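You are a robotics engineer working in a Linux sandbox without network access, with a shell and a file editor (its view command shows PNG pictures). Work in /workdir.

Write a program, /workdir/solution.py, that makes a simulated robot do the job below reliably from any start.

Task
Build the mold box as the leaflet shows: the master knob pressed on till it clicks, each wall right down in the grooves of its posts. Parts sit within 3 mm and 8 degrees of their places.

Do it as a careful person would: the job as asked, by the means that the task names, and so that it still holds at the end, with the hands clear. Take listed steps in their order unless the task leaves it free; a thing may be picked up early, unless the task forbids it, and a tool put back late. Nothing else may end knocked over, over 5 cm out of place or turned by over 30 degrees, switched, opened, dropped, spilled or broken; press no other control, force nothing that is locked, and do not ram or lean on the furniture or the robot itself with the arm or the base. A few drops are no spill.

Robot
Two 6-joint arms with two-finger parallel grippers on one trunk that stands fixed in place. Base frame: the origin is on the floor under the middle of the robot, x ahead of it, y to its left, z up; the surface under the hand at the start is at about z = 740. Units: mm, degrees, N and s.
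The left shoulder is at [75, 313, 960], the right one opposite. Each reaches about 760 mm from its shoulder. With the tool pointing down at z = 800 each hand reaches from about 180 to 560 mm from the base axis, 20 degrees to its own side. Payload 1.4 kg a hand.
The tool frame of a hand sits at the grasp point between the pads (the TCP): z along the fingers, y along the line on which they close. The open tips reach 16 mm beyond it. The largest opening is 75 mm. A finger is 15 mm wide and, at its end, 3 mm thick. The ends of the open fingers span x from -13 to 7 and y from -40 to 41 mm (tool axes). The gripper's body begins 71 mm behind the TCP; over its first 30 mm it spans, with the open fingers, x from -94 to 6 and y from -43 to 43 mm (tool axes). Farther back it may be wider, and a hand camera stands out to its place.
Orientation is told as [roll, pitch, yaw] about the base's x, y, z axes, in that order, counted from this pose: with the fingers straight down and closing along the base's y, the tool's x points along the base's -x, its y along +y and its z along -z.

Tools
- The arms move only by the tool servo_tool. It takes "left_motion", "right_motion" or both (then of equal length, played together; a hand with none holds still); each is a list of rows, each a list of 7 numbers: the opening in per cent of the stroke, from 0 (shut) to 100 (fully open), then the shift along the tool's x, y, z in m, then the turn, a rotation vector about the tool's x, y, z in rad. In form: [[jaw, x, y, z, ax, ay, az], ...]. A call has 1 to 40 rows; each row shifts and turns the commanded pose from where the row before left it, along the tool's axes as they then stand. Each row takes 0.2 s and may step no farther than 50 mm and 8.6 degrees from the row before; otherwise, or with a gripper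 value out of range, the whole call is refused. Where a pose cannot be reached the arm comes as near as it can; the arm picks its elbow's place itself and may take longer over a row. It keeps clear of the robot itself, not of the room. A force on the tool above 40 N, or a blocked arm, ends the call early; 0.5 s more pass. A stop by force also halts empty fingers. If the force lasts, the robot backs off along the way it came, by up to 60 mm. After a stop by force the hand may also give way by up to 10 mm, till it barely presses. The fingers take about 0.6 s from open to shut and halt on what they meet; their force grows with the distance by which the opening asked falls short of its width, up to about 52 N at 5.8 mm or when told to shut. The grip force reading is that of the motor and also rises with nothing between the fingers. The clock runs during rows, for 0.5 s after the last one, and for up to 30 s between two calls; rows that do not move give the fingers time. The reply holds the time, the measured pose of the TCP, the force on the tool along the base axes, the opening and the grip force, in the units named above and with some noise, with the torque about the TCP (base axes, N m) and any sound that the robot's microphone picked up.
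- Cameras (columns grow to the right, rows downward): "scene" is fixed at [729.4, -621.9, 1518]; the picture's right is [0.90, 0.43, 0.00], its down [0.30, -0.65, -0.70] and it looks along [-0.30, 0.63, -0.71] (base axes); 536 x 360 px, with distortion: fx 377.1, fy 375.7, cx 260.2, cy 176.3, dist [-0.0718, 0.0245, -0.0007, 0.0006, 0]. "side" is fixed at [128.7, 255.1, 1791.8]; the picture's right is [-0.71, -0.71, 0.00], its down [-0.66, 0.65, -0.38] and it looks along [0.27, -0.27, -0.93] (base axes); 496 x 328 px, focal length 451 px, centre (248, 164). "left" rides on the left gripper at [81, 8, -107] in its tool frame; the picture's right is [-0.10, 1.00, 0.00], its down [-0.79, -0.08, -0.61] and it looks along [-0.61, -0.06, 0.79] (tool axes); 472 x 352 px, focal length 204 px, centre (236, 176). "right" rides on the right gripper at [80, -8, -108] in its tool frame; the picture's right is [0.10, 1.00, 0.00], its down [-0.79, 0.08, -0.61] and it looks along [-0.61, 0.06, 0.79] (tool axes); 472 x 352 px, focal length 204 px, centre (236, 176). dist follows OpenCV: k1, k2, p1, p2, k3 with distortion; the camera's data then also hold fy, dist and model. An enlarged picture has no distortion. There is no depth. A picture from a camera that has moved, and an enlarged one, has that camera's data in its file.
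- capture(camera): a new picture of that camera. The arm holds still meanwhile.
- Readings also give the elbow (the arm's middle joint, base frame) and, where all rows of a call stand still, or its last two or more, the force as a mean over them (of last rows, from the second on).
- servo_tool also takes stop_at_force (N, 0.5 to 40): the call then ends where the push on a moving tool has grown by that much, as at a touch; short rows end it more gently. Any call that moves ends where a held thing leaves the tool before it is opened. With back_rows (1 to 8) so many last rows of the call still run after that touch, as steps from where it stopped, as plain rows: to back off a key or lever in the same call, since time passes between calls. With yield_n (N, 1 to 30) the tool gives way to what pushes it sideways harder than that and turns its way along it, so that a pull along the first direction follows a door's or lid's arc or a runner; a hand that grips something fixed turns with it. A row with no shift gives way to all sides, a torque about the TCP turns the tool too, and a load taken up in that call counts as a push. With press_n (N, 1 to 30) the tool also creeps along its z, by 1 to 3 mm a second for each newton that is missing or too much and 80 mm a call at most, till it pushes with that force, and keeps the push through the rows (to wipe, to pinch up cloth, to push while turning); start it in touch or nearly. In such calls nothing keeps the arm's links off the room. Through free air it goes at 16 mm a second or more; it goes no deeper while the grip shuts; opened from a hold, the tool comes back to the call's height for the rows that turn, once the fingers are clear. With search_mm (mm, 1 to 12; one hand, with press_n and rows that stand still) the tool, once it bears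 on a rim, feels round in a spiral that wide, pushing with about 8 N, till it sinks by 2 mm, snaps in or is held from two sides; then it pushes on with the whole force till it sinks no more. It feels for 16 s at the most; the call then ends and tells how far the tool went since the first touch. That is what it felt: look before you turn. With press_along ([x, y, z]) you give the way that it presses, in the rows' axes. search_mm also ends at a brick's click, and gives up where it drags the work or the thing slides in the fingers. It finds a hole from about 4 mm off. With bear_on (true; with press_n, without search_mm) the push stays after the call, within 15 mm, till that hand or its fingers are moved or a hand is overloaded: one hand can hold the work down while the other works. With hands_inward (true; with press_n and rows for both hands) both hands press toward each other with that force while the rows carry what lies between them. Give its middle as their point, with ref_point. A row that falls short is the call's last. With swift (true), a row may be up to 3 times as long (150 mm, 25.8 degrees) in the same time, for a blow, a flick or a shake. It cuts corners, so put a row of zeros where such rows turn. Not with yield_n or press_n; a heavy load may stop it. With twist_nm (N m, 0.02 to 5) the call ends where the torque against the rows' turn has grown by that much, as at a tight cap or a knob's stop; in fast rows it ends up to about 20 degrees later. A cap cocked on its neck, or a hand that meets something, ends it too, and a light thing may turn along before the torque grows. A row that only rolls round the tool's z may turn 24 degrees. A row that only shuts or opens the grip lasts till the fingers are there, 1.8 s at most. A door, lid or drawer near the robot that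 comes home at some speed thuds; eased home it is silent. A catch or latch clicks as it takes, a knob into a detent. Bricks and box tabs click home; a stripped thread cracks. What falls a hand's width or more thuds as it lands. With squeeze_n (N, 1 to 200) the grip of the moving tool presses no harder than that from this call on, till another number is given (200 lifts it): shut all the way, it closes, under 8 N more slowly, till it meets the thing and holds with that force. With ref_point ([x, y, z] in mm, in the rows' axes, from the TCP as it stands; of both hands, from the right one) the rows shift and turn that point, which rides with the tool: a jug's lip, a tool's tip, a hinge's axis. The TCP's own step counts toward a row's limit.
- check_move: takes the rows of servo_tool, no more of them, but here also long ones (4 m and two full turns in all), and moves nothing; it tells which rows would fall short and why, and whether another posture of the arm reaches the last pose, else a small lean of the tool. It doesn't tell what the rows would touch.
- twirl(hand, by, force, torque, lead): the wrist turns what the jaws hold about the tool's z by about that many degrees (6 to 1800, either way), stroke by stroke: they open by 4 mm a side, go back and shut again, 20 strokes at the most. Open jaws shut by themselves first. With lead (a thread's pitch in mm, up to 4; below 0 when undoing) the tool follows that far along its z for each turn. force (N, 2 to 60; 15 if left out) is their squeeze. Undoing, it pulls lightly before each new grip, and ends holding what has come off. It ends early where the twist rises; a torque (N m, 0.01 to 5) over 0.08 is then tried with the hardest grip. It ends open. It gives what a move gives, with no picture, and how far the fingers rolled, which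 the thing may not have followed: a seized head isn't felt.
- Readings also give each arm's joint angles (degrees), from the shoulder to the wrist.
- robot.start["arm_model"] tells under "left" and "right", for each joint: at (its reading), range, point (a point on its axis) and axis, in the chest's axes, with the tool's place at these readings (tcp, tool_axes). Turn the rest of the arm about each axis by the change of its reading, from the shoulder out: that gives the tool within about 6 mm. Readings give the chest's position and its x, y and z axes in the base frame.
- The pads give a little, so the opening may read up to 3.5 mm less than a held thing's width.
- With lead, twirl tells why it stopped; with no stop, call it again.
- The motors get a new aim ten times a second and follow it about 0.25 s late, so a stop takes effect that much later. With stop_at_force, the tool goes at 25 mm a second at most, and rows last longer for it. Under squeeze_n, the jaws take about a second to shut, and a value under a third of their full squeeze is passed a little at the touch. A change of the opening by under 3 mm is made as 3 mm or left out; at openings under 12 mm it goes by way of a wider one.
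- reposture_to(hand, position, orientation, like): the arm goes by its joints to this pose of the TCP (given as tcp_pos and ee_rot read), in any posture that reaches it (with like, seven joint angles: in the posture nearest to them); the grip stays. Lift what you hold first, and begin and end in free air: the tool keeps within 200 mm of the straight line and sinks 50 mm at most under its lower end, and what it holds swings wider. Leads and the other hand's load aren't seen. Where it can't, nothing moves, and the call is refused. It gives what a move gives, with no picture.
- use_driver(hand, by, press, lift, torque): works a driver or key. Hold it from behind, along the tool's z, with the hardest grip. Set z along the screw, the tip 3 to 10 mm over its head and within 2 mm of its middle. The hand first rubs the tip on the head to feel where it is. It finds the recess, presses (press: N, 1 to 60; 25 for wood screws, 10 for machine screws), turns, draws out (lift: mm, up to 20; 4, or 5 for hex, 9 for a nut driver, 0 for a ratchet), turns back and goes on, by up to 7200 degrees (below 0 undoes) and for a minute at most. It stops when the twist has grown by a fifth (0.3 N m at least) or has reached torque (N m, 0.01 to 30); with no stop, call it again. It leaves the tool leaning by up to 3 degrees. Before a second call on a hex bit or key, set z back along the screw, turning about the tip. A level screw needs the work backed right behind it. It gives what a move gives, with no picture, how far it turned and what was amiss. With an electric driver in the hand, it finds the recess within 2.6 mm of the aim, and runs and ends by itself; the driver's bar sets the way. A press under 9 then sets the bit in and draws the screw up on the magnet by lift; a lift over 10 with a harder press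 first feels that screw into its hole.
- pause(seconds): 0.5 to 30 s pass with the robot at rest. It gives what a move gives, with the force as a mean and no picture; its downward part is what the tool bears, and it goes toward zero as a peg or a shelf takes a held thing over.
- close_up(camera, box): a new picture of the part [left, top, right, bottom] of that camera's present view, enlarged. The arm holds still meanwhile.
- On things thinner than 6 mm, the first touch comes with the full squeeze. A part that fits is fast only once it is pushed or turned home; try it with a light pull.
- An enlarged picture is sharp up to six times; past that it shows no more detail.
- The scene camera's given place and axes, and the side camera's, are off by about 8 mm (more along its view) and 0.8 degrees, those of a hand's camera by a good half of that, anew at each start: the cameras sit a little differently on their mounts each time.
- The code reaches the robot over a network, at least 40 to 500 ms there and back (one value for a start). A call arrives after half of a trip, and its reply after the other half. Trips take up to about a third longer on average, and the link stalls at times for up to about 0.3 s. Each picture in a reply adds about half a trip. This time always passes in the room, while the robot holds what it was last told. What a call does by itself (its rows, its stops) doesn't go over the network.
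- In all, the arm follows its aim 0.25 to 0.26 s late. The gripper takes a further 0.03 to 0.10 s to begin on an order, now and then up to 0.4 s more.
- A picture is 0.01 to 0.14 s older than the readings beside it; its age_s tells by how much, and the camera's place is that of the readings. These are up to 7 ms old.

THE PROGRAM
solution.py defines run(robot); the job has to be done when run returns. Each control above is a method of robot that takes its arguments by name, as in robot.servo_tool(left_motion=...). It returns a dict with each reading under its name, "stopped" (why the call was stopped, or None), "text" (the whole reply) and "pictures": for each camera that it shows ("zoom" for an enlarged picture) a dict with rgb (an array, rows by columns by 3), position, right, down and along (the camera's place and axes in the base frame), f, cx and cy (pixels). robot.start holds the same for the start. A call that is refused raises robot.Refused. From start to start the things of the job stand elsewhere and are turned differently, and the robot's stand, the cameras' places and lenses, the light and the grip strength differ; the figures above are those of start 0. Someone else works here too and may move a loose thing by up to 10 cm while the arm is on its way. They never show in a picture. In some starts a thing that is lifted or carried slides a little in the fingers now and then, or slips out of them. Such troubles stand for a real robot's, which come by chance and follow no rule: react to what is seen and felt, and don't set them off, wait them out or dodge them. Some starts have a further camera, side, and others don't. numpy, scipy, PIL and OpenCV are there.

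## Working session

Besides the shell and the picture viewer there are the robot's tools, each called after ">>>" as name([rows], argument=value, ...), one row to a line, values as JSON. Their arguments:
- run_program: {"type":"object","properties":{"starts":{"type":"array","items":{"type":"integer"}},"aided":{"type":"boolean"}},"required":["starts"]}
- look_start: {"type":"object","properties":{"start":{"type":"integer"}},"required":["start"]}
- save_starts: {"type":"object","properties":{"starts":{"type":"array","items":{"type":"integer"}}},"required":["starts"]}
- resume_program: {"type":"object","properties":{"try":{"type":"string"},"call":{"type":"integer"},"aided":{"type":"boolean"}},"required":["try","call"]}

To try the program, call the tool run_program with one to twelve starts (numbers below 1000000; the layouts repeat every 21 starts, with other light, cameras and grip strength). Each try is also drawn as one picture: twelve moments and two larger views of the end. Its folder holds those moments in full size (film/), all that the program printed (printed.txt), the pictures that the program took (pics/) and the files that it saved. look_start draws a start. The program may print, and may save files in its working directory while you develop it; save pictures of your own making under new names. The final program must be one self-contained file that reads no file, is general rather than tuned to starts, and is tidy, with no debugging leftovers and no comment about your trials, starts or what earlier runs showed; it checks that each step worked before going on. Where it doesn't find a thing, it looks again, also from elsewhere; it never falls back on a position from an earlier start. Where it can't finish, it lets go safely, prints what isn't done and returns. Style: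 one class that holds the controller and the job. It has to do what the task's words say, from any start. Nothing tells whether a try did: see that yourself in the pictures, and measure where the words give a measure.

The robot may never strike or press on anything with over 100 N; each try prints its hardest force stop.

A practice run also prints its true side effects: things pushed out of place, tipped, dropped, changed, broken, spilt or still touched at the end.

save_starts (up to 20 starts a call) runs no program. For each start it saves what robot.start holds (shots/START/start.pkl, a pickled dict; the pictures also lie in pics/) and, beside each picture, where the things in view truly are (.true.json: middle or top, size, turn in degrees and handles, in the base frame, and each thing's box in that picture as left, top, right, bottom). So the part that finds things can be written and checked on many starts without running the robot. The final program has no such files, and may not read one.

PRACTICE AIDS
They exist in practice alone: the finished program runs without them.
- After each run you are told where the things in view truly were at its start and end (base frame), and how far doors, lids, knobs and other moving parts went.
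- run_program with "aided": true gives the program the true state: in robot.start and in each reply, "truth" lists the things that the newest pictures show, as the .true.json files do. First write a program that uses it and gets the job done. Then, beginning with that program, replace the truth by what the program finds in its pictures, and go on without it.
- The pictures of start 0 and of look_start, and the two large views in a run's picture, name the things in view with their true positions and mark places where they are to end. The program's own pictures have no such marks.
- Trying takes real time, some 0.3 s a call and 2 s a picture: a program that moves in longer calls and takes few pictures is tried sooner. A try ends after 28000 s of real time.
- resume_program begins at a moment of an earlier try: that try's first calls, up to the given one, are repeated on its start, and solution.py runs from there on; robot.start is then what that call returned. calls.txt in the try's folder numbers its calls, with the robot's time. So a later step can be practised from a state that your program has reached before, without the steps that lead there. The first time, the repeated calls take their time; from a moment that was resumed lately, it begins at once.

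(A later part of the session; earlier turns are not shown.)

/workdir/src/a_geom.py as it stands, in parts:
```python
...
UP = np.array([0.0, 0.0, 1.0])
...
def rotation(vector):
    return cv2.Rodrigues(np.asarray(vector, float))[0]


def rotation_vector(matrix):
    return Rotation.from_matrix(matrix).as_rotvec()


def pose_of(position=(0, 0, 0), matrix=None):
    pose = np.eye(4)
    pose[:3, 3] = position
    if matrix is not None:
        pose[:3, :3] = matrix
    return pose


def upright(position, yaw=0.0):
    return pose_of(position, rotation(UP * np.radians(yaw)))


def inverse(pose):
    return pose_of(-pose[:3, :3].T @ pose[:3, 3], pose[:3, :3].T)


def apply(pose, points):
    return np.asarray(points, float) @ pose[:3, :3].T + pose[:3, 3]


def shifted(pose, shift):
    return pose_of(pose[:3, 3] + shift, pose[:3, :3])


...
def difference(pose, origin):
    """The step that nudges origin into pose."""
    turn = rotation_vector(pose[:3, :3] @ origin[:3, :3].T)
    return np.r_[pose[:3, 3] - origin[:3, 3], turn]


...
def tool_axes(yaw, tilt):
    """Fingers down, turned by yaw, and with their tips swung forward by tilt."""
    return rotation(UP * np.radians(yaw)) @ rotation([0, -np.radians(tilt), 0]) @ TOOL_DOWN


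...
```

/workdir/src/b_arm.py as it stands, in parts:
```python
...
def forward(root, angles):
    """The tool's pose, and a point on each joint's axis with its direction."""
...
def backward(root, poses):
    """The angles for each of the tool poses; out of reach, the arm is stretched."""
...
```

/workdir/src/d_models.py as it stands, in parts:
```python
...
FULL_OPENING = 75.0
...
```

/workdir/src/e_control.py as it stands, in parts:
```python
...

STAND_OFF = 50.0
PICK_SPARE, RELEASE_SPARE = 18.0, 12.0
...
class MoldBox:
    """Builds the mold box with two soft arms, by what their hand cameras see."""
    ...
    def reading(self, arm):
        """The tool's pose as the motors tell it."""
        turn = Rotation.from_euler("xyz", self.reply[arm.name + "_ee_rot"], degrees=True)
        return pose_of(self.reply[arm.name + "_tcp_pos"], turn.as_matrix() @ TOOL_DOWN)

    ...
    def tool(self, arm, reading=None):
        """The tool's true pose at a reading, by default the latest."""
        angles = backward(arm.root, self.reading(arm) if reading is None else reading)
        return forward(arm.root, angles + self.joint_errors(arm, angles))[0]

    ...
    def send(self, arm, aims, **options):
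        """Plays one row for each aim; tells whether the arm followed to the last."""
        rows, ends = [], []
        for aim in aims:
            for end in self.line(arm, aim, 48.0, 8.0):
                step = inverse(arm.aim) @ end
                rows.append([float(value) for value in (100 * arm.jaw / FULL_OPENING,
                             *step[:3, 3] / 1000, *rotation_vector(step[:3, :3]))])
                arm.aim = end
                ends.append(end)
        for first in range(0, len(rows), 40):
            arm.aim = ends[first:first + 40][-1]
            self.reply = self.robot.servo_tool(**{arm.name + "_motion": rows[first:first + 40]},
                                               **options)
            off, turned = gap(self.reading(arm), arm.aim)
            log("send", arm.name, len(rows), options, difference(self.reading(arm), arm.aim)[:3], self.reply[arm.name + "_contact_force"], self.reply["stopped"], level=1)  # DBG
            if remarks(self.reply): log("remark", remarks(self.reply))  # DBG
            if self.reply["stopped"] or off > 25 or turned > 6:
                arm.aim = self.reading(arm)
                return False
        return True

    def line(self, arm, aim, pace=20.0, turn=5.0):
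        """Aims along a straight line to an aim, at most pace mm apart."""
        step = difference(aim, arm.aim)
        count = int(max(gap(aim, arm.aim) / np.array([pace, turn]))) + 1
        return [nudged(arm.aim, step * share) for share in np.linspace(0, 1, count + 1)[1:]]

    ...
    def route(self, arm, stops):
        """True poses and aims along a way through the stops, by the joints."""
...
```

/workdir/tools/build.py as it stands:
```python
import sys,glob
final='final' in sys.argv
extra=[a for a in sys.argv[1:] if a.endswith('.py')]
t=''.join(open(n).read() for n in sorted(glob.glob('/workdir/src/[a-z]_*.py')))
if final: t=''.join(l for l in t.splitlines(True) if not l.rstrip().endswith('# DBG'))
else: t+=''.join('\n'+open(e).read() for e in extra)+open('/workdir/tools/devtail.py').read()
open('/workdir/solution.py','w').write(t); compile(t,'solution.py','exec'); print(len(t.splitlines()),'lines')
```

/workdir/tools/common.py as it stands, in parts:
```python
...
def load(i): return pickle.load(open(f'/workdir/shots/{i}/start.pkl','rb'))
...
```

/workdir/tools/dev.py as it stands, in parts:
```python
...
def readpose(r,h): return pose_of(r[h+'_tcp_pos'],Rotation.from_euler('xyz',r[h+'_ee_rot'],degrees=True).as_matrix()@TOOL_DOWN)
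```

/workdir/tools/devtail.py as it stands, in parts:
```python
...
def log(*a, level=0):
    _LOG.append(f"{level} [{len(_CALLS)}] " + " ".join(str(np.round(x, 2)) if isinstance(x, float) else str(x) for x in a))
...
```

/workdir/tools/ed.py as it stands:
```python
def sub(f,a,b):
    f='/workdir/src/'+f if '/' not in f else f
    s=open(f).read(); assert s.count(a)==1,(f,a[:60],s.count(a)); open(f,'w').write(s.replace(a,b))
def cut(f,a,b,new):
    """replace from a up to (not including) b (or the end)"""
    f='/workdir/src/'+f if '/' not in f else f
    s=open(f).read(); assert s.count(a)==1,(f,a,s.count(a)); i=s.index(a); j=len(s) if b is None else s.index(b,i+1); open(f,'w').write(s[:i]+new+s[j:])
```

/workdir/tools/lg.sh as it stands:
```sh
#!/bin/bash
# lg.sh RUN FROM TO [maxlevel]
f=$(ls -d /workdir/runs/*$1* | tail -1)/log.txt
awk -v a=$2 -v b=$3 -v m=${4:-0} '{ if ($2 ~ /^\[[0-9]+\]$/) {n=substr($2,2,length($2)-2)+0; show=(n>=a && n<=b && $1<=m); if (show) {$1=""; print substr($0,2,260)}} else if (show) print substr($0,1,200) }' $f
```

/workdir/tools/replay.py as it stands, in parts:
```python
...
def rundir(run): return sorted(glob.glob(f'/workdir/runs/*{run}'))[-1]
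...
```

```bash
cd /workdir && ls runs/016_start0 runs/017_start0 runs/018_start0; tools/lg.sh 016 50 400 0 | cut -c1-200 | head -120
```

```text
runs/016_start0:
calls.pkl
calls.txt
film
film.png
log.txt
pics
printed.txt
shown.pkl
solution.py
store.pkl

runs/017_start0:
calls.pkl
calls.txt
film
film.png
log.txt
pics
printed.txt
solution.py
store.pkl

runs/018_start0:
calls.pkl
calls.txt
film
film.png
log.txt
pics
printed.txt
solution.py
store.pkl
[55] found holder [430.94 287.56 738.02] 107.32 0.91 0.96
[56] holder ways [(36, [0.54, 0.71, 0.62, 0.79]), (108, [1.0, 0.94, 1.0, 0.96])]
[56] plan knob 1.1 right 33
[59] part knob [ 1.05 -4.41 -2.72 0.04 -0.28 44.08] 0.96
[64] check [-0.34 1.12 0.38 0.32 -1.09 0.33] 0.74
[66] grip 39.9 52.2 [ 0.23 0.3 -2.88]
[68] hold [-1.85 0.34 -2.21 0.05 -1.84 0.21] 0.75 166
[71] hold [ 1.25 0.07 7.14 -0.09 -2.38 0.11] 0.66 166
[75] hold [-0.1 0.01 0.1 0.08 -0.03 -0.03] 0.68 166
[76] site [-0.67 1.16 0.63 0.12 0.12 0.14] 0.95 500
[76] miss [-0.39 -2.5 10.4 -0.49 0.31 0.06]
[80] hold [ 0.08 -0.02 -0.18 0.01 -0.01 0.07] 0.66 166
[81] site [-0.53 1.33 0.81 0.1 0.15 0.16] 0.92 475
[81] miss [ 0.01 0.73 15.5 0.23 -0.15 -0.06]
[83] hold [-0.11 0.01 0.17 0.08 -0.02 0.02] 0.66 166
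[84] site [-0.67 1.37 0.36 0.07 0.16 0.14] 0.94 481
[84] miss [ 0.24 -0.68 14.49 -0.19 0.08 -0.12]
[86] down 4.5 [-0.37 0.44 7.58 0.03 -0.41 0.31] [2.2, 1.4, 0.9]
[87] down -3 [-0.3 0.22 1.68 0.03 -0.41 0.31] [2.5, 1.2, 0.3]
[88] press [-0.65 1.24 -2. -0.47 -0.04 -0.42] time: 167.9
left_tcp_pos: [280.3, 451.6, 978.6]
left_ee_rot: [0.7, -4.8, -0.5]
left_contact_force: [0.6, -0.1, -0.2]
left_mean force: [0.91, 0.29, 0.16]
left_ft_torque: [0.02, -0.01, 0.02]
left_gripper_width: 75.0
left_grasp_force: 0.0
left_joint angles: [-30.8, 2.8, 0.0, 101.4, 71.3, 88.1, -31.2]
left_elbow: [88.0, 316.9, 1223.8]
right_tcp_pos: [512.9, 52.1, 781.4]
right_ee_rot: [-0.7, -21.2, 44.6]
right_contact_force: [-6.2, -6.1, 10.5]
right_mean force: [-2.51, -2.62, 9.88]
right_ft_torque: [0.14, -0.02, 0.07]
right_gripper_width: 39.7
right_grasp_force: 51.1
right_joint angles: [37.9, 75.4, 0.0, 29.5, 53.9, 88.2, -6.3]
right_elbow: [278.0, -131.0, 1026.0]
right joints allow a turn about the tool's z of: [120.0, -110.0]
the right tool went since the first touch: [0.2, 0.1, 0.0]
chest position: [-0.0, -0.1, 960.0]
chest axes: [[1.0, 0.0, 0.0003], [0.0, 1.0, 0.0001], [-0.0003, -0.0001, 1.0]]
[89] site [-1.15 2.09 -2.15 0.17 0.19 0.14] 0.92 507
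[90] hold [ 0.11 -0.04 -0.08 0.01 0.09 0.02] 0.72 166
[90] seated [-0.17 0.12 0.5 -0.63 -0.02 -0.45]
[91] relaxed [-0.61 1.56 -1.9 ] [-5.6, -6.2, 10.2]
[92] opened [-0.32 0.08 1.01] [-2.3, -2.1, 0.0]
[93] plan post 0.05 left 117
[96] part post [ 2.13 -8.3 0.18 -0.66 0.18 -0.78] 0.96
[99] check [ 1. 1.03 0.2 0.04 -0.09 0.35] 0.87
[102] grip 21.2 52.2 [-0.03 0.11 -1.24]
[104] hold [-0.63 -0.4 -1.78 -0.33 -0.62 -0.38] 0.87 302
[107] hold [ 1.78 0.06 -0.81 -0.66 1.31 -0.74] 0.82 305
[111] hold [-0.5 -0.04 1.06 0.09 -1.41 0.08] 0.82 293
[112] site [ 0.25 0.99 0.46 0. -0.03 0.11] 0.95 255
[112] miss [ 0.73 -0.4 17.82 0.29 -1.29 -0.06]
[115] hold [-0.66 -0.11 1.54 0.16 -1.44 0.24] 0.92 296
[116] site [0.46 1.24 0.4 0.02 0.01 0.15] 0.96 263
[116] miss [ 0.53 -0.13 19.46 -0.14 -1.46 -0.54]
[118] down 10.5 [-0.27 0.42 8.08 0.18 -0.27 0.39] [-4.6, 1.7, 0.3]
[119] down -3 [ 0.25 0.52 0.2 0.09 -0.17 0.45] [-2.5, 0.7, 1.5]
[120] site [ 0.48 1.43 0.18 0.04 -0. 0.15] 0.94 232
[121] hold [ 0.02 0. -0.01 0.02 0.03 0.07] 0.94 301
[121] seated [ 0.33 0.37 0.39 0.08 -0.13 0.38]
[122] relaxed [0.34 0.52 0.7 ] [1.2, -1.3, -0.1]
[123] opened [ 0.25 1.01 -0.2 ] [-2.7, 1.6, 0.8]
[124] plan post 0.49 right 172
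[127] part post [-3.17 -6.35 -2.56 -0.32 -0.2 -0.72] 1.0
[130] check [ 0.08 0.71 0.77 -0.27 0.08 -0.21] 0.94
[131] grip 21.2 51.8 [-0.17 -0.06 -1.3 ]
[133] hold [-0.29 -0.14 -1.59 0.97 0. 1.07] 0.95 311
[136] hold [ 0.45 0.28 0.53 0.03 0.75 -0.3 ] 0.93 302
[140] hold [ 0.15 -0.04 -0.16 0.06 0.06 0.11] 0.93 307
[141] site [-1.05 0.36 -0.05 -0.08 0.01 0.01] 0.98 181
[141] miss [-0.3 -1.12 21. 0.2 0.22 -0. ]
[143] hold [-0.02 0.03 0.05 -0.08 0.03 -0.16] 0.93 306
[144] site [-1.07 0.24 0.06 -0.06 -0. 0.04] 0.96 184
[144] miss [-0.07 -0.01 19.85 -0.18 0.16 0.25]
[146] down 10.5 [-0.19 0.21 14.36 -0.1 -0.05 0.2 ] [-1.2, -0.3, 1.0]
[147] down -3 [ 0.67 -0.61 1.1 -0.18 -0.15 0.05] [-8.0, -5.3, 2.2]
[148] site [-1.09 0.63 -0.19 -0.03 0.09 0.07] 0.95 197
[149] hold [ 0.73 -0.18 -0.7 0.31 0.28 0.56] 0.91 309
[149] seated [-0.22 -1.33 1.67 -0.2 0.05 -0.61]
[150] relaxed [0.38 0.09 1.6 ] [0.9, 0.0, 0.6]
[151] opened [-0.02 -0.11 0.31] [-1.4, -1.4, 0.1]
[152] plan post 0.0 left 170
[155] part post [ 1.42 -4.14 -0.14 -0.13 -0.15 -0.92] 0.92
[158] check [ 1.09 0.76 1.03 0.07 -0.4 0.59] 0.95
[159] grip 21.2 51.7 [-1.16 -0.36 -1.95]
[161] hold [-2.33 -0.66 -0.89 0.15 -2.33 -0.22] 0.78 301
[164] hold [ 0.4 -0.19 -0.39 -0.29 2.98 -0.26] 0.86 301
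[168] hold [ 0.19 0.18 -0.22 -0.43 -0. -0.23] 0.88 299
[169] site [-0.38 -0.53 0.11 -0.12 -0. 0.07] 1.0 149
[169] miss [ 0.59 1.51 20.04 0.07 -0.53 0.2 ]
[172] hold [-0.01 0.06 0.01 -0.11 -0.01 -0.17] 0.9 299
[173] site [ 0.06 -0.23 0.07 -0.11 0.03 0.09] 1.0 148
[173] miss [-0.15 0.03 20.67 0.07 -0.04 0.07]
[175] down 10.5 [-0.76 0.22 15.69 0.07 0.05 0.14] [0.5, -0.8, 2.6]
[176] press [-2.03 -0.8 1.44 -0.01 0.41 0.5 ] time: 341.1
left_tcp_pos: [479.8, -5.6, 788.1]
left_ee_rot: [0.4, -21.0, -91.4]
left_contact_force: [0.7, -0.9, 0.3]
left_mean force: [1.25, -0.97, 6.93]
left_ft_torque: [-0.01, 0.04, 0.01]
left_gripper_width: 21.0
left_grasp_force: 52.1
left_joint angles: [34.4, 59.7, 0.0, 58.2, 50.0, 72.7, -55.1]
left_elbow: [265.0, 159.9, 1093.1]
right_tcp_pos: [286.5, -452.8, 979.3]
right_ee_rot: [-0.5, -4.7, 0.0]
right_contact_force: [-0.5, -0.2, 0.4]
right_mean force: [1.18, -0.56, 0.31]
right_ft_torque: [0.04, 0.0, 0.01]
right_gripper_width: 34.2
right_grasp_force: 0.0
right_joint angles: [-30.5, 4.3, 0.0, 99.7, 71.6, 88.1, -30.4]
right_elbow: [94.2, -320.2, 1222.9]
left joints allow a turn about the tool's z of: [60.0, -180.0]
the left tool went since the first touch: [-0.3, -0.3, -14.4]
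chest position: [0.2, 0.0, 960.0]
```

View /workdir/start0/pics/000_scene.png

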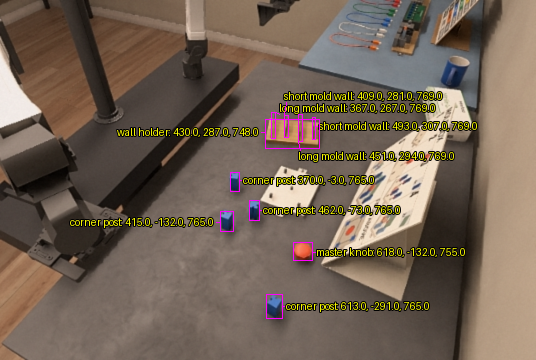

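```bash
cd /workdir && cat tools/dev.py | cut -c1-220; cat > exp/m13.py <<'E'
import sys; sys.path.insert(0,'/workdir/tools')
from replay import *
def data(run,upto=None):
    start,calls=pickle.load(open(rundir(run)+'/calls.pkl','rb'))
    out={}
    for h in ('right','left'):
        x,y,_=start['arm_model'][h]['point'][0]
        chest=pose_of(start["chest position"], np.array(start["chest axes"]).T)
        root=upright(apply(chest,(x,y,0))); aim=readpose(start,h); L=[]
        for i,(n,kw,r) in enumerate(calls,1):
            if n=='servo_tool' and h+'_motion' in kw:
                if 'press_n' in kw: break
                for row in kw[h+'_motion']:
                    aim=aim@pose_of(np.array(row[1:4])*1000,rotation(row[4:]))
                q=backward(root,readpose(r,h)); qa=backward(root,aim)
                T,pts,ax=forward(root,q)
                J=np.c_[np.cross(ax,(T[:3,3]-pts)/1000),ax]
                W=np.r_[r[h+'_contact_force'],r[h+'_ft_torque']]
                L.append(np.r_[i,np.degrees(qa-q),-J@W])
        out[h]=np.array(L)
    return out
if __name__=='__main__':
  for run in ('018','016'):
    for h,L in data(run).items():
        if len(L)<5: continue
        print(run,h,len(L))
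        for j in range(6):
            a,b=L[:,1+j],L[:,7+j]; p=np.polyfit(np.radians(a),b,1)
            print(j,'lag std',a.std().round(2),'tau std',b.std().round(3),'slope',p.round(2),'corr',np.corrcoef(a,b)[0,1].round(2))
        print(np.round(L[::max(1,len(L)//14)],2))
E
python3 exp/m13.py
```

```text
import sys,glob,pickle,json,os,time
sys.path.insert(0,'/workdir/tools')
for _n in sorted(glob.glob('/workdir/src/[a-d]_*.py')): exec(compile(open(_n).read(),_n,'exec'),globals())
np.set_printoptions(precision=2,suppress=True,linewidth=200)
def rgb_of(view): return np.clip(view.tones*0.95,0,255).astype(np.uint8)
def overlay(view,shape,screens=NOTHING,s=2,col=(0,255,0),im=None):
    if im is None: im=cv2.resize(rgb_of(view),None,fx=s,fy=s,interpolation=cv2.INTER_CUBIC)
    _,px,_,_=edge_points(view,shape,screens,spacing=3)
    for u in px: cv2.circle(im,tuple(int(round(v)) for v in (u+0.5)*s-0.5),1 if s>1.5 else 0,col,-1)
    return im
def sheet(ims,cols,out='/workdir/tmp/a.png',labels=None):
    H=max(i.shape[0] for i in ims);W=max(i.shape[1] for i in ims); o=[]
    for k,i in enumerate(ims):
        c=np.zeros((H,W,3),np.uint8); c[:i.shape[0],:i.shape[1]]=i
        if labels: cv2.putText(c,str(labels[k]),(4,16),0,0.5,(255,255,0),1)
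        o.append(c)
    while len(o)%cols: o.append(o[0]*0)
    cv2.imwrite(out,np.vstack([np.hstack(o[k:k+cols]) for k in range(0,len(o),cols)])[...,::-1])
def pics(run): return pickle.load(open(glob.glob(f'/workdir/runs/{run}')[0]+'/pics.pkl','rb'))
def V(p,grey=100): return view_of(p,camera_pose(p),np.ones(3)*grey)
def readpose(r,h): return pose_of(r[h+'_tcp_pos'],Rotation.from_euler('xyz',r[h+'_ee_rot'],degrees=True).as_matrix()@TOOL_DOWN)Traceback (most recent call last):
  File "/workdir/exp/m13.py", line 24, in <module>
    for h,L in data(run).items():
               ~~~~^^^^^
  File "/workdir/exp/m13.py", line 4, in data
    start,calls=pickle.load(open(rundir(run)+'/calls.pkl','rb'))
                                 ~~~~~~^^^^^
  File "/workdir/tools/replay.py", line 15, in rundir
    def rundir(run): return sorted(glob.glob(f'/workdir/runs/*{run}'))[-1]
                            ~~~~~~~~~~~~~~~~~~~~~~~~~~~~~~~~~~~~~~~~~~^^^^
IndexError: list index out of range
```

```bash
cd /workdir && sed -i "s#glob.glob(f'/workdir/runs/\*{run}'))\[-1\]#glob.glob(f'/workdir/runs/*{run}') or glob.glob(f'/workdir/runs/{run}_*'))[-1]#" tools/replay.py && python3 exp/m13.py
```

```text
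018 right 169
0 lag std 0.1 tau std 0.303 slope [14.53  0.04] corr 0.08
1 lag std 0.37 tau std 0.787 slope [17.29 -0.09] corr 0.14
2 lag std 0.59 tau std 1.244 slope [16.39 -0.2 ] corr 0.14
3 lag std 0.4 tau std 0.993 slope [-19.46  -0.31] corr -0.14
4 lag std 0.15 tau std 0.096 slope [9.97 0.04] corr 0.26
5 lag std 0.17 tau std 0.057 slope [ 1.1  -0.01] corr 0.06
[[  1.     0.09  -0.63   0.5   -0.58  -0.09   0.05  -0.18   0.18   0.12  -0.01   0.01  -0.06]
 [ 13.     0.14   0.13   0.33  -0.4    0.19   0.31   0.39  -0.89  -1.42  -1.11   0.11  -0.05]
 [ 25.     0.34   0.83  -0.83   0.52  -0.01   0.42   0.03   1.07   0.86   0.38   0.07   0.05]
 [ 37.     0.29   0.73  -0.36   0.07   0.31   0.31   0.39   0.16  -0.54  -0.71   0.15  -0.05]
 [ 49.     0.17   0.76   0.03  -0.25   0.3    0.4    0.16   0.63   0.22  -0.12   0.08  -0.03]
 [ 61.     0.27   0.58  -0.2   -0.18   0.05   0.35   0.06  -0.01   0.    -0.     0.03   0.02]
 [ 73.     0.32   0.32   0.49  -0.53   0.1    0.21  -0.01   0.04  -0.28  -0.35   0.02   0.  ]
 [ 85.     0.28   0.43   0.03  -0.07   0.1    0.14  -0.22   0.15  -0.11  -0.21  -0.05   0.04]
 [ 97.     0.27   0.79  -0.75   0.28  -0.01  -0.01   0.38  -0.58  -1.5   -1.33   0.14  -0.05]
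 [109.     0.21   0.41  -0.76   0.43   0.06   0.06  -0.09  -1.27  -1.88  -1.38  -0.01  -0.03]
 [121.     0.07  -0.11   0.14  -0.11  -0.11   0.04   0.09  -0.79  -1.22  -0.95   0.03  -0.07]
 [133.     0.16  -0.07  -0.07  -0.14  -0.15  -0.11   0.03  -0.03  -0.39  -0.41   0.04   0.01]
 [145.     0.32  -0.05   0.98  -0.83   0.     0.32   0.46  -1.58  -3.33  -2.92   0.17  -0.18]
 [157.     0.32   0.02   0.58  -0.52   0.1    0.32   0.8    0.15  -0.44  -0.58   0.3   -0.08]
 [169.     0.55   1.41  -1.9    0.59   0.01  -0.23  -0.09   0.4    0.36   0.16   0.01   0.05]]
016 right 26
0 lag std 0.12 tau std 0.336 slope [25.01  0.11] corr 0.16
1 lag std 0.67 tau std 1.046 slope [24.1   0.09] corr 0.27
2 lag std 0.8 tau std 1.702 slope [-3.82  0.13] corr -0.03
3 lag std 0.54 tau std 1.526 slope [5.12 0.08] corr 0.03
4 lag std 0.18 tau std 0.111 slope [2.91 0.02] corr 0.08
5 lag std 0.23 tau std 0.096 slope [12.18 -0.06] corr 0.51
[[ 2.    0.1   0.25 -0.29 -0.06 -0.15  0.06 -0.61 -0.27 -0.2   0.   -0.26  0.06]
 [ 7.   -0.02  0.34  0.28 -0.38  0.44  0.4   0.42  0.87  1.62  1.08  0.16 -0.05]
 [ 9.   -0.18  0.2   0.43 -0.45  0.22  0.21  0.47  1.02  1.78  1.43  0.13 -0.15]
 [11.    0.12  0.72  0.02 -0.25 -0.02 -0.21  0.21  1.12  1.06  0.38  0.07 -0.05]
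 [13.    0.12  0.24 -0.01 -0.06 -0.16 -0.37  0.62 -1.7  -2.99 -2.56  0.11 -0.4 ]
 [15.   -0.35 -0.43  0.12 -0.27  0.6   0.2  -0.66  0.39  1.48  1.11 -0.25  0.13]
 [21.    0.03 -0.06  0.75 -0.3   0.31 -0.07  0.29  0.29  0.94  0.78  0.18  0.  ]
 [29.   -0.21 -0.34  0.52 -0.39  0.42  0.47 -0.11 -0.04 -0.43 -0.43 -0.05  0.05]
 [58.   -0.14  0.57 -0.78  0.47  0.09 -0.03  0.37  2.01  2.66  2.13  0.07 -0.04]
 [60.   -0.01  0.83 -1.32  0.67  0.39  0.33  0.17 -1.92 -3.81 -3.45  0.03  0.  ]
 [61.    0.18  1.18 -1.35  0.87  0.3   0.39  0.25  0.57  0.4   0.15  0.1   0.01]
 [62.   -0.08  0.46 -0.66  0.39  0.35  0.38  0.31 -1.99 -3.67 -3.22  0.07  0.03]
 [63.    0.04  1.13 -1.23  0.81  0.38  0.46  0.23  0.59  0.32  0.05  0.1   0.02]
 [65.    0.13  0.75 -0.84  0.74  0.26  0.03 -0.43  0.69  0.63  0.36 -0.13  0.09]
 [66.    0.05  0.38 -0.55  0.61  0.11  0.1   0.57  1.24  1.35  0.9   0.13 -0.02]
 [67.   -0.01 -0.48 -0.75  0.53  0.04  0.15 -0.03 -0.66 -0.28  0.06  0.   -0.05]
 [69.   -0.06 -0.02 -0.33  0.18  0.26  0.24 -0.18  0.72  1.85  2.   -0.04  0.03]
 [72.    0.07 -0.27 -0.61  0.11  0.39  0.54  0.21  0.61  1.26  1.42  0.11 -0.06]
 [73.   -0.01 -0.76  0.83 -0.57  0.44  0.56  0.27 -1.82 -2.43 -2.36  0.1   0.04]
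 [74.    0.1  -1.44  1.41 -1.15  0.27  0.3   0.1  -0.87 -0.89 -0.73  0.05  0.05]
 [77.    0.09 -0.84  1.35 -0.8   0.33  0.49  0.4  -0.69 -1.09 -1.15  0.11  0.07]
 [78.    0.14 -0.67  0.07 -0.11  0.27  0.39  0.16  0.57  1.05  1.15  0.07 -0.01]
 [79.    0.08 -0.63  0.44 -0.2   0.22  0.45 -0.38  0.67  1.83  2.28 -0.08 -0.  ]
 [82.    0.13 -1.22  1.52 -0.99  0.33  0.46 -0.16 -0.5  -0.61 -0.57 -0.01  0.05]
 [86.    0.    0.07 -0.39  0.08  0.43  0.19  0.16  0.91  0.88  0.63  0.08 -0.02]
 [87.    0.02  0.15 -0.19 -0.2   0.42  0.17  0.34  0.56  0.69  0.58  0.12 -0.04]]
016 left 43
0 lag std 0.1 tau std 0.262 slope [17.23  0.06] corr 0.12
1 lag std 0.39 tau std 0.889 slope [-1.42  0.14] corr -0.01
2 lag std 0.46 tau std 1.42 slope [123.59   0.1 ] corr 0.7
3 lag std 0.35 tau std 1.155 slope [-109.45   -0.33] corr -0.58
4 lag std 0.23 tau std 0.099 slope [1.57 0.02] corr 0.06
5 lag std 0.23 tau std 0.155 slope [ 8.31 -0.04] corr 0.22
[[  1.    -0.12  -0.45   0.52  -0.44  -0.23   0.19  -0.21   0.44   1.04   0.47  -0.21   0.08]
 [ 37.    -0.08   0.31   0.42  -0.34   0.1    0.1   -0.04   1.32   1.53   0.74  -0.08  -0.07]
 [ 43.     0.04  -0.32   0.56  -0.72  -0.07   0.18  -0.02   0.35   0.74   0.47  -0.02   0.06]
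 [ 51.     0.19  -0.48   0.62  -0.5    0.1   -0.3    0.24   0.92   1.37   0.7    0.09  -0.02]
 [ 95.     0.08   0.28   0.17  -0.41  -0.34  -0.08  -0.31   0.85   0.83   0.5   -0.11   0.04]
 [100.     0.09   0.48   0.18  -0.15   0.35   0.47  -0.17   0.95   1.21   0.94  -0.04   0.13]
 [103.     0.03  -0.17  -0.85   0.34   0.25   0.14   0.37  -2.18  -3.32  -3.1    0.08  -0.34]
 [109.     0.14   0.47  -0.17   0.     0.21   0.29  -0.57   0.97   0.31  -0.13  -0.18   0.16]
 [114.     0.05   0.49  -0.14  -0.     0.39   0.54   0.05   0.79   0.43   0.04   0.03   0.02]
 [122.     0.06   0.44   0.09  -0.18   0.33   0.45   0.46   0.21   0.46   0.37   0.15  -0.02]
 [125.     0.02  -0.33   0.24   0.25  -0.32  -0.16   0.16   0.31   0.82   0.51   0.04  -0.  ]
 [157.     0.07   0.49  -0.01   0.02   0.15   0.23   0.24   1.52   1.33   0.44   0.07  -0.08]
 [162.     0.06   0.39  -0.37   0.07  -0.2   -0.11  -0.07  -0.26  -1.2   -1.31   0.06  -0.29]
 [167.     0.08   0.63  -0.77   0.51   0.16   0.44   0.06   0.64   0.78   0.5    0.05   0.06]
 [175.     0.07   1.02  -0.14  -0.69   0.14   0.23   0.24   1.45   0.99   0.3    0.05   0.1 ]]
```

```bash
cd /workdir && cat > exp/m14.py <<'E'
import sys; sys.path.insert(0,'/workdir/tools')
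from replay import *
run=sys.argv[1]; a,b=int(sys.argv[2]),int(sys.argv[3]); h=sys.argv[4]
start,calls=pickle.load(open(rundir(run)+'/calls.pkl','rb'))
x,y,_=start['arm_model'][h]['point'][0]
chest=pose_of(start["chest position"], np.array(start["chest axes"]).T)
root=upright(apply(chest,(x,y,0))); aim=readpose(start,h); t=0
for i,(n,kw,r) in enumerate(calls,1):
    if n=='servo_tool' and h+'_motion' in kw:
        for row in kw[h+'_motion']:
            aim=aim@pose_of(np.array(row[1:4])*1000,rotation(row[4:]))
        q=backward(root,readpose(r,h)); qa=backward(root,aim)
        if a<=i<=b: print(i,len(kw[h+'_motion']),f"{r['time']-t:.1f}",np.degrees(qa-q)[1:4],(difference(aim,readpose(r,h))*[1,1,1,57.3,57.3,57.3]).round(1),r[h+'_contact_force'],r.get(h+'_mean force'),r[h+'_ft_torque'])
    t=r['time'] if 'time' in r else t
E
python3 exp/m14.py 018 140 169 right; python3 exp/m14.py 016 58 87 right
```

```text
140 12 3.3 [-0.45  0.55 -0.36] [-0.7  0.8  1.6  0.  -0.3  0.1] [-2.3, -1.4, 0.3] None [0.0, 0.02, 0.05]
141 12 3.4 [-0.63  0.35 -0.19] [-0.2  1.1  4.3  0.2 -0.5  0. ] [0.5, -0.6, -1.1] None [0.02, -0.02, -0.05]
142 4 1.7 [-0.16  1.01 -0.67] [-2.9  1.5 -3.4 -0.2  0.2  0.6] [-0.4, -1.3, -0.3] None [0.0, 0.0, -0.01]
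143 4 1.8 [ 0.39  0.37 -0.17] [-2.9  1.2 -5.6 -0.4  0.5  0.5] [0.0, 1.5, 1.7] None [-0.01, 0.0, -0.05]
144 4 1.7 [-0.17  0.09 -0.05] [-0.8  1.3  1.1  0.  -0.1  0.4] [0.0, -1.3, 0.2] None [-0.03, 0.0, -0.07]
145 4 1.9 [-0.05  0.98 -0.83] [-2.5  1.8 -4.  -0.2  0.   0.6] [-9.8, -7.8, -0.5] None [0.0, -0.04, -0.01]
146 4 1.7 [ 0.04  0.97 -0.57] [-2.3 -0.4 -5.1 -0.4  0.3  0.3] [0.9, 0.9, 1.5] None [-0.03, 0.03, 0.03]
147 4 1.8 [-0.44  1.48 -1.16] [-1.9  0.8 -2.8 -0.  -0.1  0.6] [-3.4, -1.4, -0.9] None [0.02, -0.04, -0.05]
148 4 1.7 [-0.14  1.21 -0.77] [-3.4  1.3 -4.6 -0.3  0.2  0.6] [-1.8, -1.3, 0.0] None [-0.02, -0.01, -0.05]
149 4 1.7 [ 0.1   0.64 -0.38] [-2.9  1.7 -4.  -0.4  0.2  0.4] [-0.4, -0.3, 1.6] None [0.0, -0.01, -0.02]
150 4 1.7 [-0.1   1.13 -0.6 ] [-4.1  1.6 -4.7 -0.4  0.3  0.6] [1.1, 0.3, 0.9] None [0.0, 0.0, -0.02]
151 4 1.8 [-0.39  0.64 -0.54] [-1.9  2.9  0.8  0.1 -0.3  0.4] [3.5, 2.1, 0.0] None [-0.03, 0.03, -0.02]
152 4 1.8 [-0.34  0.79 -0.78] [-1.5  2.7 -0.2  0.2 -0.3  0.5] [4.0, 3.1, 1.6] None [-0.06, 0.06, -0.01]
153 4 1.7 [-0.32  0.39 -0.16] [-2.2  2.2  1.1 -0.  -0.1  0.5] [3.9, 2.6, 0.8] None [-0.03, 0.01, -0.01]
154 4 1.8 [-0.07  0.94 -0.57] [-3.3  1.7 -3.9 -0.2  0.3  0.5] [0.2, 0.1, 1.4] None [-0.01, 0.02, -0.02]
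155 4 1.7 [-0.   -0.02  0.09] [-1.   1.  -0.  -0.   0.1  0.4] [1.4, 1.3, 1.1] None [-0.03, 0.02, -0.02]
156 13 3.5 [-0.04  1.16 -0.98] [-2.9  2.  -5.  -0.1  0.2  0.7] [-0.1, -0.3, 0.1] None [-0.03, 0.01, -0.03]
157 13 3.5 [ 0.02  0.58 -0.52] [-2.3  2.3 -2.8 -0.1  0.1  0.7] [-1.5, -2.7, 0.8] None [-0.03, -0.04, -0.03]
158 13 3.6 [ 0.41 -0.24  0.02] [-1.9  3.2 -2.6 -0.1  0.2  0.4] [-1.8, -2.8, -0.8] None [0.0, -0.01, 0.0]
159 13 3.6 [ 0.15  0.43 -0.58] [-2.2  3.4 -3.1 -0.   0.   0.4] [-1.8, -1.0, 1.0] None [-0.04, -0.03, -0.02]
160 13 3.5 [ 0.06  0.08 -0.28] [-0.9  2.3 -0.7  0.  -0.1  0.6] [9.0, 6.6, 0.4] None [-0.04, 0.05, 0.0]
161 13 3.5 [ 0.26  0.31 -0.65] [-1.5  3.5 -3.4 -0.  -0.1  0.4] [-1.1, -1.2, -0.1] None [-0.02, 0.03, -0.02]
162 13 3.6 [ 0.59 -0.49 -0.1 ] [-1.4  4.5 -2.7 -0.   0.   0.4] [2.2, 2.4, 1.0] None [-0.02, 0.02, -0.04]
163 13 3.5 [ 0.83 -0.67 -0.07] [-1.1  4.5 -4.  -0.1  0.1  0.7] [-1.8, -0.3, -0.2] None [0.01, 0.0, -0.05]
164 13 3.5 [ 0.53 -0.18 -0.57] [-1.2  5.4 -3.3  0.1 -0.2  0.7] [-4.3, -3.2, 0.5] None [0.02, -0.04, 0.0]
165 13 3.6 [ 1.09 -1.02  0.19] [-1.2  5.  -4.8  0.1  0.3  0.4] [0.8, 0.3, 0.8] None [-0.05, 0.02, -0.01]
166 13 3.6 [ 0.8  -0.58 -0.25] [-1.   5.2 -4.   0.1  0.   0.5] [0.7, 0.0, 0.2] None [-0.01, 0.04, -0.01]
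167 13 3.5 [ 1.16 -1.28  0.22] [-0.6  5.9 -3.9  0.   0.1  0.3] [0.3, 0.2, 0.6] None [-0.01, -0.02, -0.06]
168 13 3.6 [ 1.27 -1.39  0.22] [-0.7  6.4 -4.4  0.   0.1  0.3] [5.2, 5.2, 1.0] None [-0.08, 0.01, -0.03]
169 13 3.6 [ 1.41 -1.9   0.59] [-0.1  6.7 -3.3  0.   0.1  0.3] [0.4, 0.6, 0.7] None [-0.05, 0.02, -0.06]
58 23 5.8 [ 0.57 -0.78  0.47] [ 0.4 -1.  -1.7  0.   0.3 -0.1] [8.8, 2.1, 1.5] None [0.0, 0.1, 0.02]
60 7 3.1 [ 0.83 -1.32  0.67] [ 0.9  1.1 -1.5  0.2  0.2  0.5] [-14.4, -4.8, 1.1] None [0.04, -0.05, 0.01]
61 7 2.3 [ 1.18 -1.35  0.87] [-1.4  2.1 -5.1 -0.1  0.7  0.7] [0.6, -0.2, 0.9] None [-0.03, 0.02, -0.04]
62 8 2.8 [ 0.46 -0.66  0.39] [ 0.2 -0.  -1.4  0.1  0.2  0.4] [-13.5, -4.7, 1.4] None [0.04, -0.05, -0.03]
63 8 2.6 [ 1.13 -1.23  0.81] [-1.2  0.8 -5.3 -0.1  0.7  0.6] [0.1, -0.3, 1.1] None [-0.03, 0.02, -0.05]
65 8 3.2 [ 0.75 -0.84  0.74] [-1.9  1.6 -3.6  0.   0.7  0.3] [1.1, 1.2, 0.8] None [0.01, 0.03, -0.05]
66 3 2.2 [ 0.38 -0.55  0.61] [-1.2  0.4 -1.4 -0.1  0.4  0.2] [3.9, 0.2, 1.0] [0.05, -0.62, 0.48] [0.02, 0.07, -0.01]
67 6 2.1 [-0.48 -0.75  0.53] [ 2.2  0.6  8.2  0.2 -0.7  0.1] [0.4, 0.1, -1.4] None [0.0, -0.06, 0.04]
69 9 4.4 [-0.02 -0.33  0.18] [ 0.6  0.5  1.8  0.2 -0.1  0.3] [6.7, 5.7, -1.0] None [-0.02, 0.02, -0.06]
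72 8 4.1 [-0.27 -0.61  0.11] [ 1.5  2.9  5.7  0.6 -0.5  0.7] [5.1, 3.5, -0.7] None [-0.06, -0.01, -0.01]
73 7 2.3 [-0.76  0.83 -0.57] [ 0.4  1.3  3.5  0.5 -0.3  0.7] [-7.7, -6.5, -0.5] None [0.03, -0.07, -0.02]
74 7 2.3 [-1.44  1.41 -1.15] [ 1.5  3.2  7.5  0.8 -0.9  0.5] [-2.2, -1.8, -0.7] None [-0.02, 0.0, -0.05]
77 7 3.9 [-0.84  1.35 -0.8 ] [-0.8  1.3  1.7  0.3 -0.2  0.7] [-3.6, -3.5, 0.1] None [0.03, -0.03, -0.07]
78 7 2.5 [-0.67  0.07 -0.11] [ 0.5  2.7  6.2  0.5 -0.5  0.6] [4.1, 2.9, -0.4] None [-0.04, 0.01, -0.04]
79 7 2.3 [-0.63  0.44 -0.2 ] [-0.   1.4  4.   0.3 -0.3  0.6] [7.6, 6.8, -1.6] None [-0.07, 0.05, -0.03]
82 7 3.8 [-1.22  1.52 -0.99] [-0.1  2.4  4.6  0.5 -0.5  0.7] [-2.0, -1.1, -0.2] None [-0.04, 0.0, -0.04]
86 4 3.9 [ 0.07 -0.39  0.08] [0.2 1.6 1.3 0.4 0.  0.3] [2.2, 1.4, 0.9] None [-0.05, 0.0, -0.02]
87 3 1.6 [ 0.15 -0.19 -0.2 ] [ 0.1  1.8 -0.3  0.4  0.   0.3] [2.5, 1.2, 0.3] None [-0.07, 0.05, -0.01]
```

```bash
cd /workdir && sed -n 160,161p runs/018_start0/calls.txt | cut -c1-700; cat > exp/m15.py <<'E'
import sys; sys.path.insert(0,'/workdir/tools')
from replay import *
run='018';h='right'
start,calls=pickle.load(open(rundir(run)+'/calls.pkl','rb'))
print(np.array(calls[160][1]['right_motion'])*[1,1000,1000,1000,1000,1000,1000])
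for name,f in dict(plain=lambda r:r, r4=lambda r:np.round(r,4), r3=lambda r:np.round(r,3), r5=lambda r:np.round(r,5), r43=lambda r:np.r_[np.round(r[:4],4),np.round(r[4:],3)]).items():
  for order in (0,1,2):
    aim=readpose(start,h); L=[]
    for i,(n,kw,r) in enumerate(calls,1):
        if n=='servo_tool' and h+'_motion' in kw:
            for row in kw[h+'_motion']:
                row=f(np.array(row)); t=row[1:4]*1000; R=rotation(row[4:])
                aim=aim@pose_of([t,R@t,rotation(row[4:]/2)@t][order],R)
            L.append(difference(aim,readpose(r,h))*[1,1,1,57.3,57.3,57.3])
    L=np.array(L); print(name,order,L[-14:].mean(0),np.polyfit(np.arange(14),L[-14:],1)[0])
E
python3 exp/m15.py
```

```text
160 387.6 s servo_tool
161 391.1 s servo_tool
[[100.   -16.63 -15.76 -23.23  16.5  -38.2   37.83]
 [100.     0.     0.     0.     0.     0.     0.  ]
 [100.     1.95   0.84   2.01  -1.64   3.83  -3.8 ]
 [100.     1.95   0.84   2.01  -1.64   3.83  -3.8 ]
 [100.     1.95   0.83   2.01  -1.64   3.82  -3.79]
 [100.     1.95   0.83   2.01  -1.65   3.82  -3.79]
 [100.     1.95   0.83   2.01  -1.65   3.82  -3.79]
 [100.     1.96   0.83   2.01  -1.65   3.82  -3.78]
 [100.     1.96   0.83   2.    -1.66   3.82  -3.78]
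 [100.     1.96   0.82   2.    -1.66   3.82  -3.77]
 [100.     1.96   0.82   2.    -1.66   3.81  -3.77]
 [100.     1.96   0.82   2.    -1.66   3.81  -3.77]
 [100.     0.     0.     0.     0.     0.     0.  ]]
plain 0 [-1.35  4.31 -3.42 -0.    0.06  0.49] [ 0.16  0.36 -0.08  0.01  0.   -0.02]
plain 1 [-769.1  -526.59  152.73   -0.      0.06    0.49] [-1.16 -0.54  0.16  0.01  0.   -0.02]
plain 2 [-385.13 -261.58   75.07   -0.      0.06    0.49] [-0.49 -0.1   0.05  0.01  0.   -0.02]
r4 0 [-1.75  1.4  -3.61 -0.06  0.03  0.52] [-0.01 -0.02 -0.04  0.01 -0.01 -0.02]
r4 1 [-769.05 -530.09  152.78   -0.06    0.03    0.52] [-1.32 -0.92  0.19  0.01 -0.01 -0.02]
r4 2 [-385.31 -264.79   75.     -0.06    0.03    0.52] [-0.66 -0.47  0.08  0.01 -0.01 -0.02]
r3 0 [-18.05  -5.16 -29.83   1.21  -0.45   2.64] [-0.76  1.64 -0.02  0.1   0.16  0.2 ]
r3 1 [-783.14 -539.22  113.22    1.21   -0.45    2.64] [-2.07  0.68  0.18  0.1   0.16  0.2 ]
r3 2 [-400.52 -272.64   42.11    1.21   -0.45    2.64] [-1.41  1.15  0.09  0.1   0.16  0.2 ]
r5 0 [-1.42  4.3  -3.39  0.    0.07  0.48] [ 0.16  0.35 -0.07  0.01  0.   -0.02]
r5 1 [-769.2  -526.52  152.84    0.      0.07    0.48] [-1.16 -0.54  0.16  0.01  0.   -0.02]
r5 2 [-385.22 -261.56   75.14    0.      0.07    0.48] [-0.49 -0.1   0.05  0.01  0.   -0.02]
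r43 0 [-3.73  1.95 -2.44  1.21 -0.45  2.64] [-0.04 -0.02 -0.03  0.1   0.16  0.2 ]
r43 1 [-769.64 -530.58  139.01    1.21   -0.45    2.64] [-1.33 -0.97  0.17  0.1   0.16  0.2 ]
r43 2 [-386.6  -264.76   68.7     1.21   -0.45    2.64] [-0.68 -0.5   0.07  0.1   0.16  0.2 ]
```

```bash
cd /workdir && python3 - <<'E'
import sys; sys.path.insert(0,'tools')
from ed import *
cut('e_control.py','        rows, ends = [], []','        for first in range(0, len(rows), 40):','''        rows, ends = [], []
        for aim in aims:
            for end in self.line(arm, aim, 48.0, 8.0):
                step = inverse(arm.aim) @ end
                row = np.round(np.r_[step[:3, 3] / 1000, rotation_vector(step[:3, :3])], ROW_DECIMALS)
                rows.append([100 * arm.jaw / FULL_OPENING] + row.tolist())
                arm.aim = arm.aim @ pose_of(1000 * row[:3], rotation(row[3:]))
                ends.append(arm.aim)
''')
sub('e_control.py','STAND_OFF = 50.0','ROW_DECIMALS = 4\nSTAND_OFF = 50.0')
E
cat > exp/x3.py <<'E'
def _build(self):
    for arm,P in ((self.arms[0],pose_of((450,-240,790),tool_axes(10,25))),(self.arms[1],pose_of((600,330,790),tool_axes(-20,35)))):
        arm.jaw=0
        F=lambda q: forward(arm.root,q)[0]
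        poses,aims=self.route(arm,[self.tool(arm),shifted(P,UP*120),P]); self.send(arm,aims)
        def go(aim,still=4):
            rows=[]
            for end in self.line(arm,aim,6)+[aim]*still:
                step = inverse(arm.aim) @ end
                row = np.round(np.r_[step[:3, 3] / 1000, rotation_vector(step[:3, :3])], ROW_DECIMALS)
                rows.append([0.0] + row.tolist()); arm.aim = arm.aim @ pose_of(1000 * row[:3], rotation(row[3:]))
            for k in range(1,still+1): rows[-k]=[0.0]*7
            self.reply=self.robot.servo_tool(**{arm.name+'_motion':rows})
            log('go',difference(self.reading(arm),arm.aim)[:3],self.reading(arm)[:3,3],self.reply[arm.name+'_contact_force'],self.reply.get(arm.name+'_mean force'),self.reply[arm.name+'_ft_torque'],self.reply['stopped'])
        for d in ((0,0,-30),(0,0,-50),(0,0,-70),(0,0,-90),(0,0,-110),(10,0,-110),(-10,0,-110),(0,15,-110),(0,-15,-110),(0,0,-110),(0,0,-90),(0,0,-70),(0,0,-50),(0,0,-30),(0,0,40)):
            go(shifted(P,np.array(d,float)))
MoldBox.build=_build
E
python3 tools/build.py exp/x3.py
```

```text
1501 lines
```

>>> run_program(starts=[0])

```text
start 0: the program ran to its end; ended at 88 s after 32 calls; force stops 2, the hardest at 44 N; side effects: none; picture: runs/019_start0/film.png
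truly, at the start (base frame, mm): corner post middle [370.0, -3.0, 765.0], turned 109.0 degrees; corner post middle [462.0, -73.0, 765.0], turned -79.0 degrees; corner post middle [415.0, -132.0, 765.0], turned 91.0 degrees; corner post middle [613.0, -291.0, 765.0], turned 82.0 degrees; long mold wall middle [367.0, 267.0, 769.0], turned -72.0 degrees; short mold wall middle [409.0, 281.0, 769.0], turned -72.0 degrees; long mold wall middle [451.0, 294.0, 769.0], turned -72.0 degrees; short mold wall middle [493.0, 307.0, 769.0], turned -72.0 degrees; master knob middle [618.0, -132.0, 755.0], turned 66.0 degrees; wall holder middle [430.0, 287.0, 748.0], turned -72.0 degrees
truly, at the end (base frame, mm): corner post middle [370.0, -3.0, 765.0], turned 109.0 degrees; corner post middle [462.0, -73.0, 765.0], turned -79.0 degrees; corner post middle [415.0, -132.0, 765.0], turned 91.0 degrees; corner post middle [613.0, -291.0, 765.0], turned 82.0 degrees; long mold wall middle [367.0, 267.0, 769.0], turned -72.0 degrees; short mold wall middle [409.0, 281.0, 769.0], turned -72.0 degrees; long mold wall middle [451.0, 294.0, 769.0], turned -72.0 degrees; short mold wall middle [493.0, 307.0, 769.0], turned -72.0 degrees; master knob middle [618.0, -132.0, 755.0], turned 66.0 degrees; wall holder middle [430.0, 287.0, 748.0], turned -72.0 degrees; leaflet middle [778.0, 65.0, 873.0], turned -94.0 degrees; box of nitrile gloves middle [874.0, 590.0, 773.0], turned -76.0 degrees
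```

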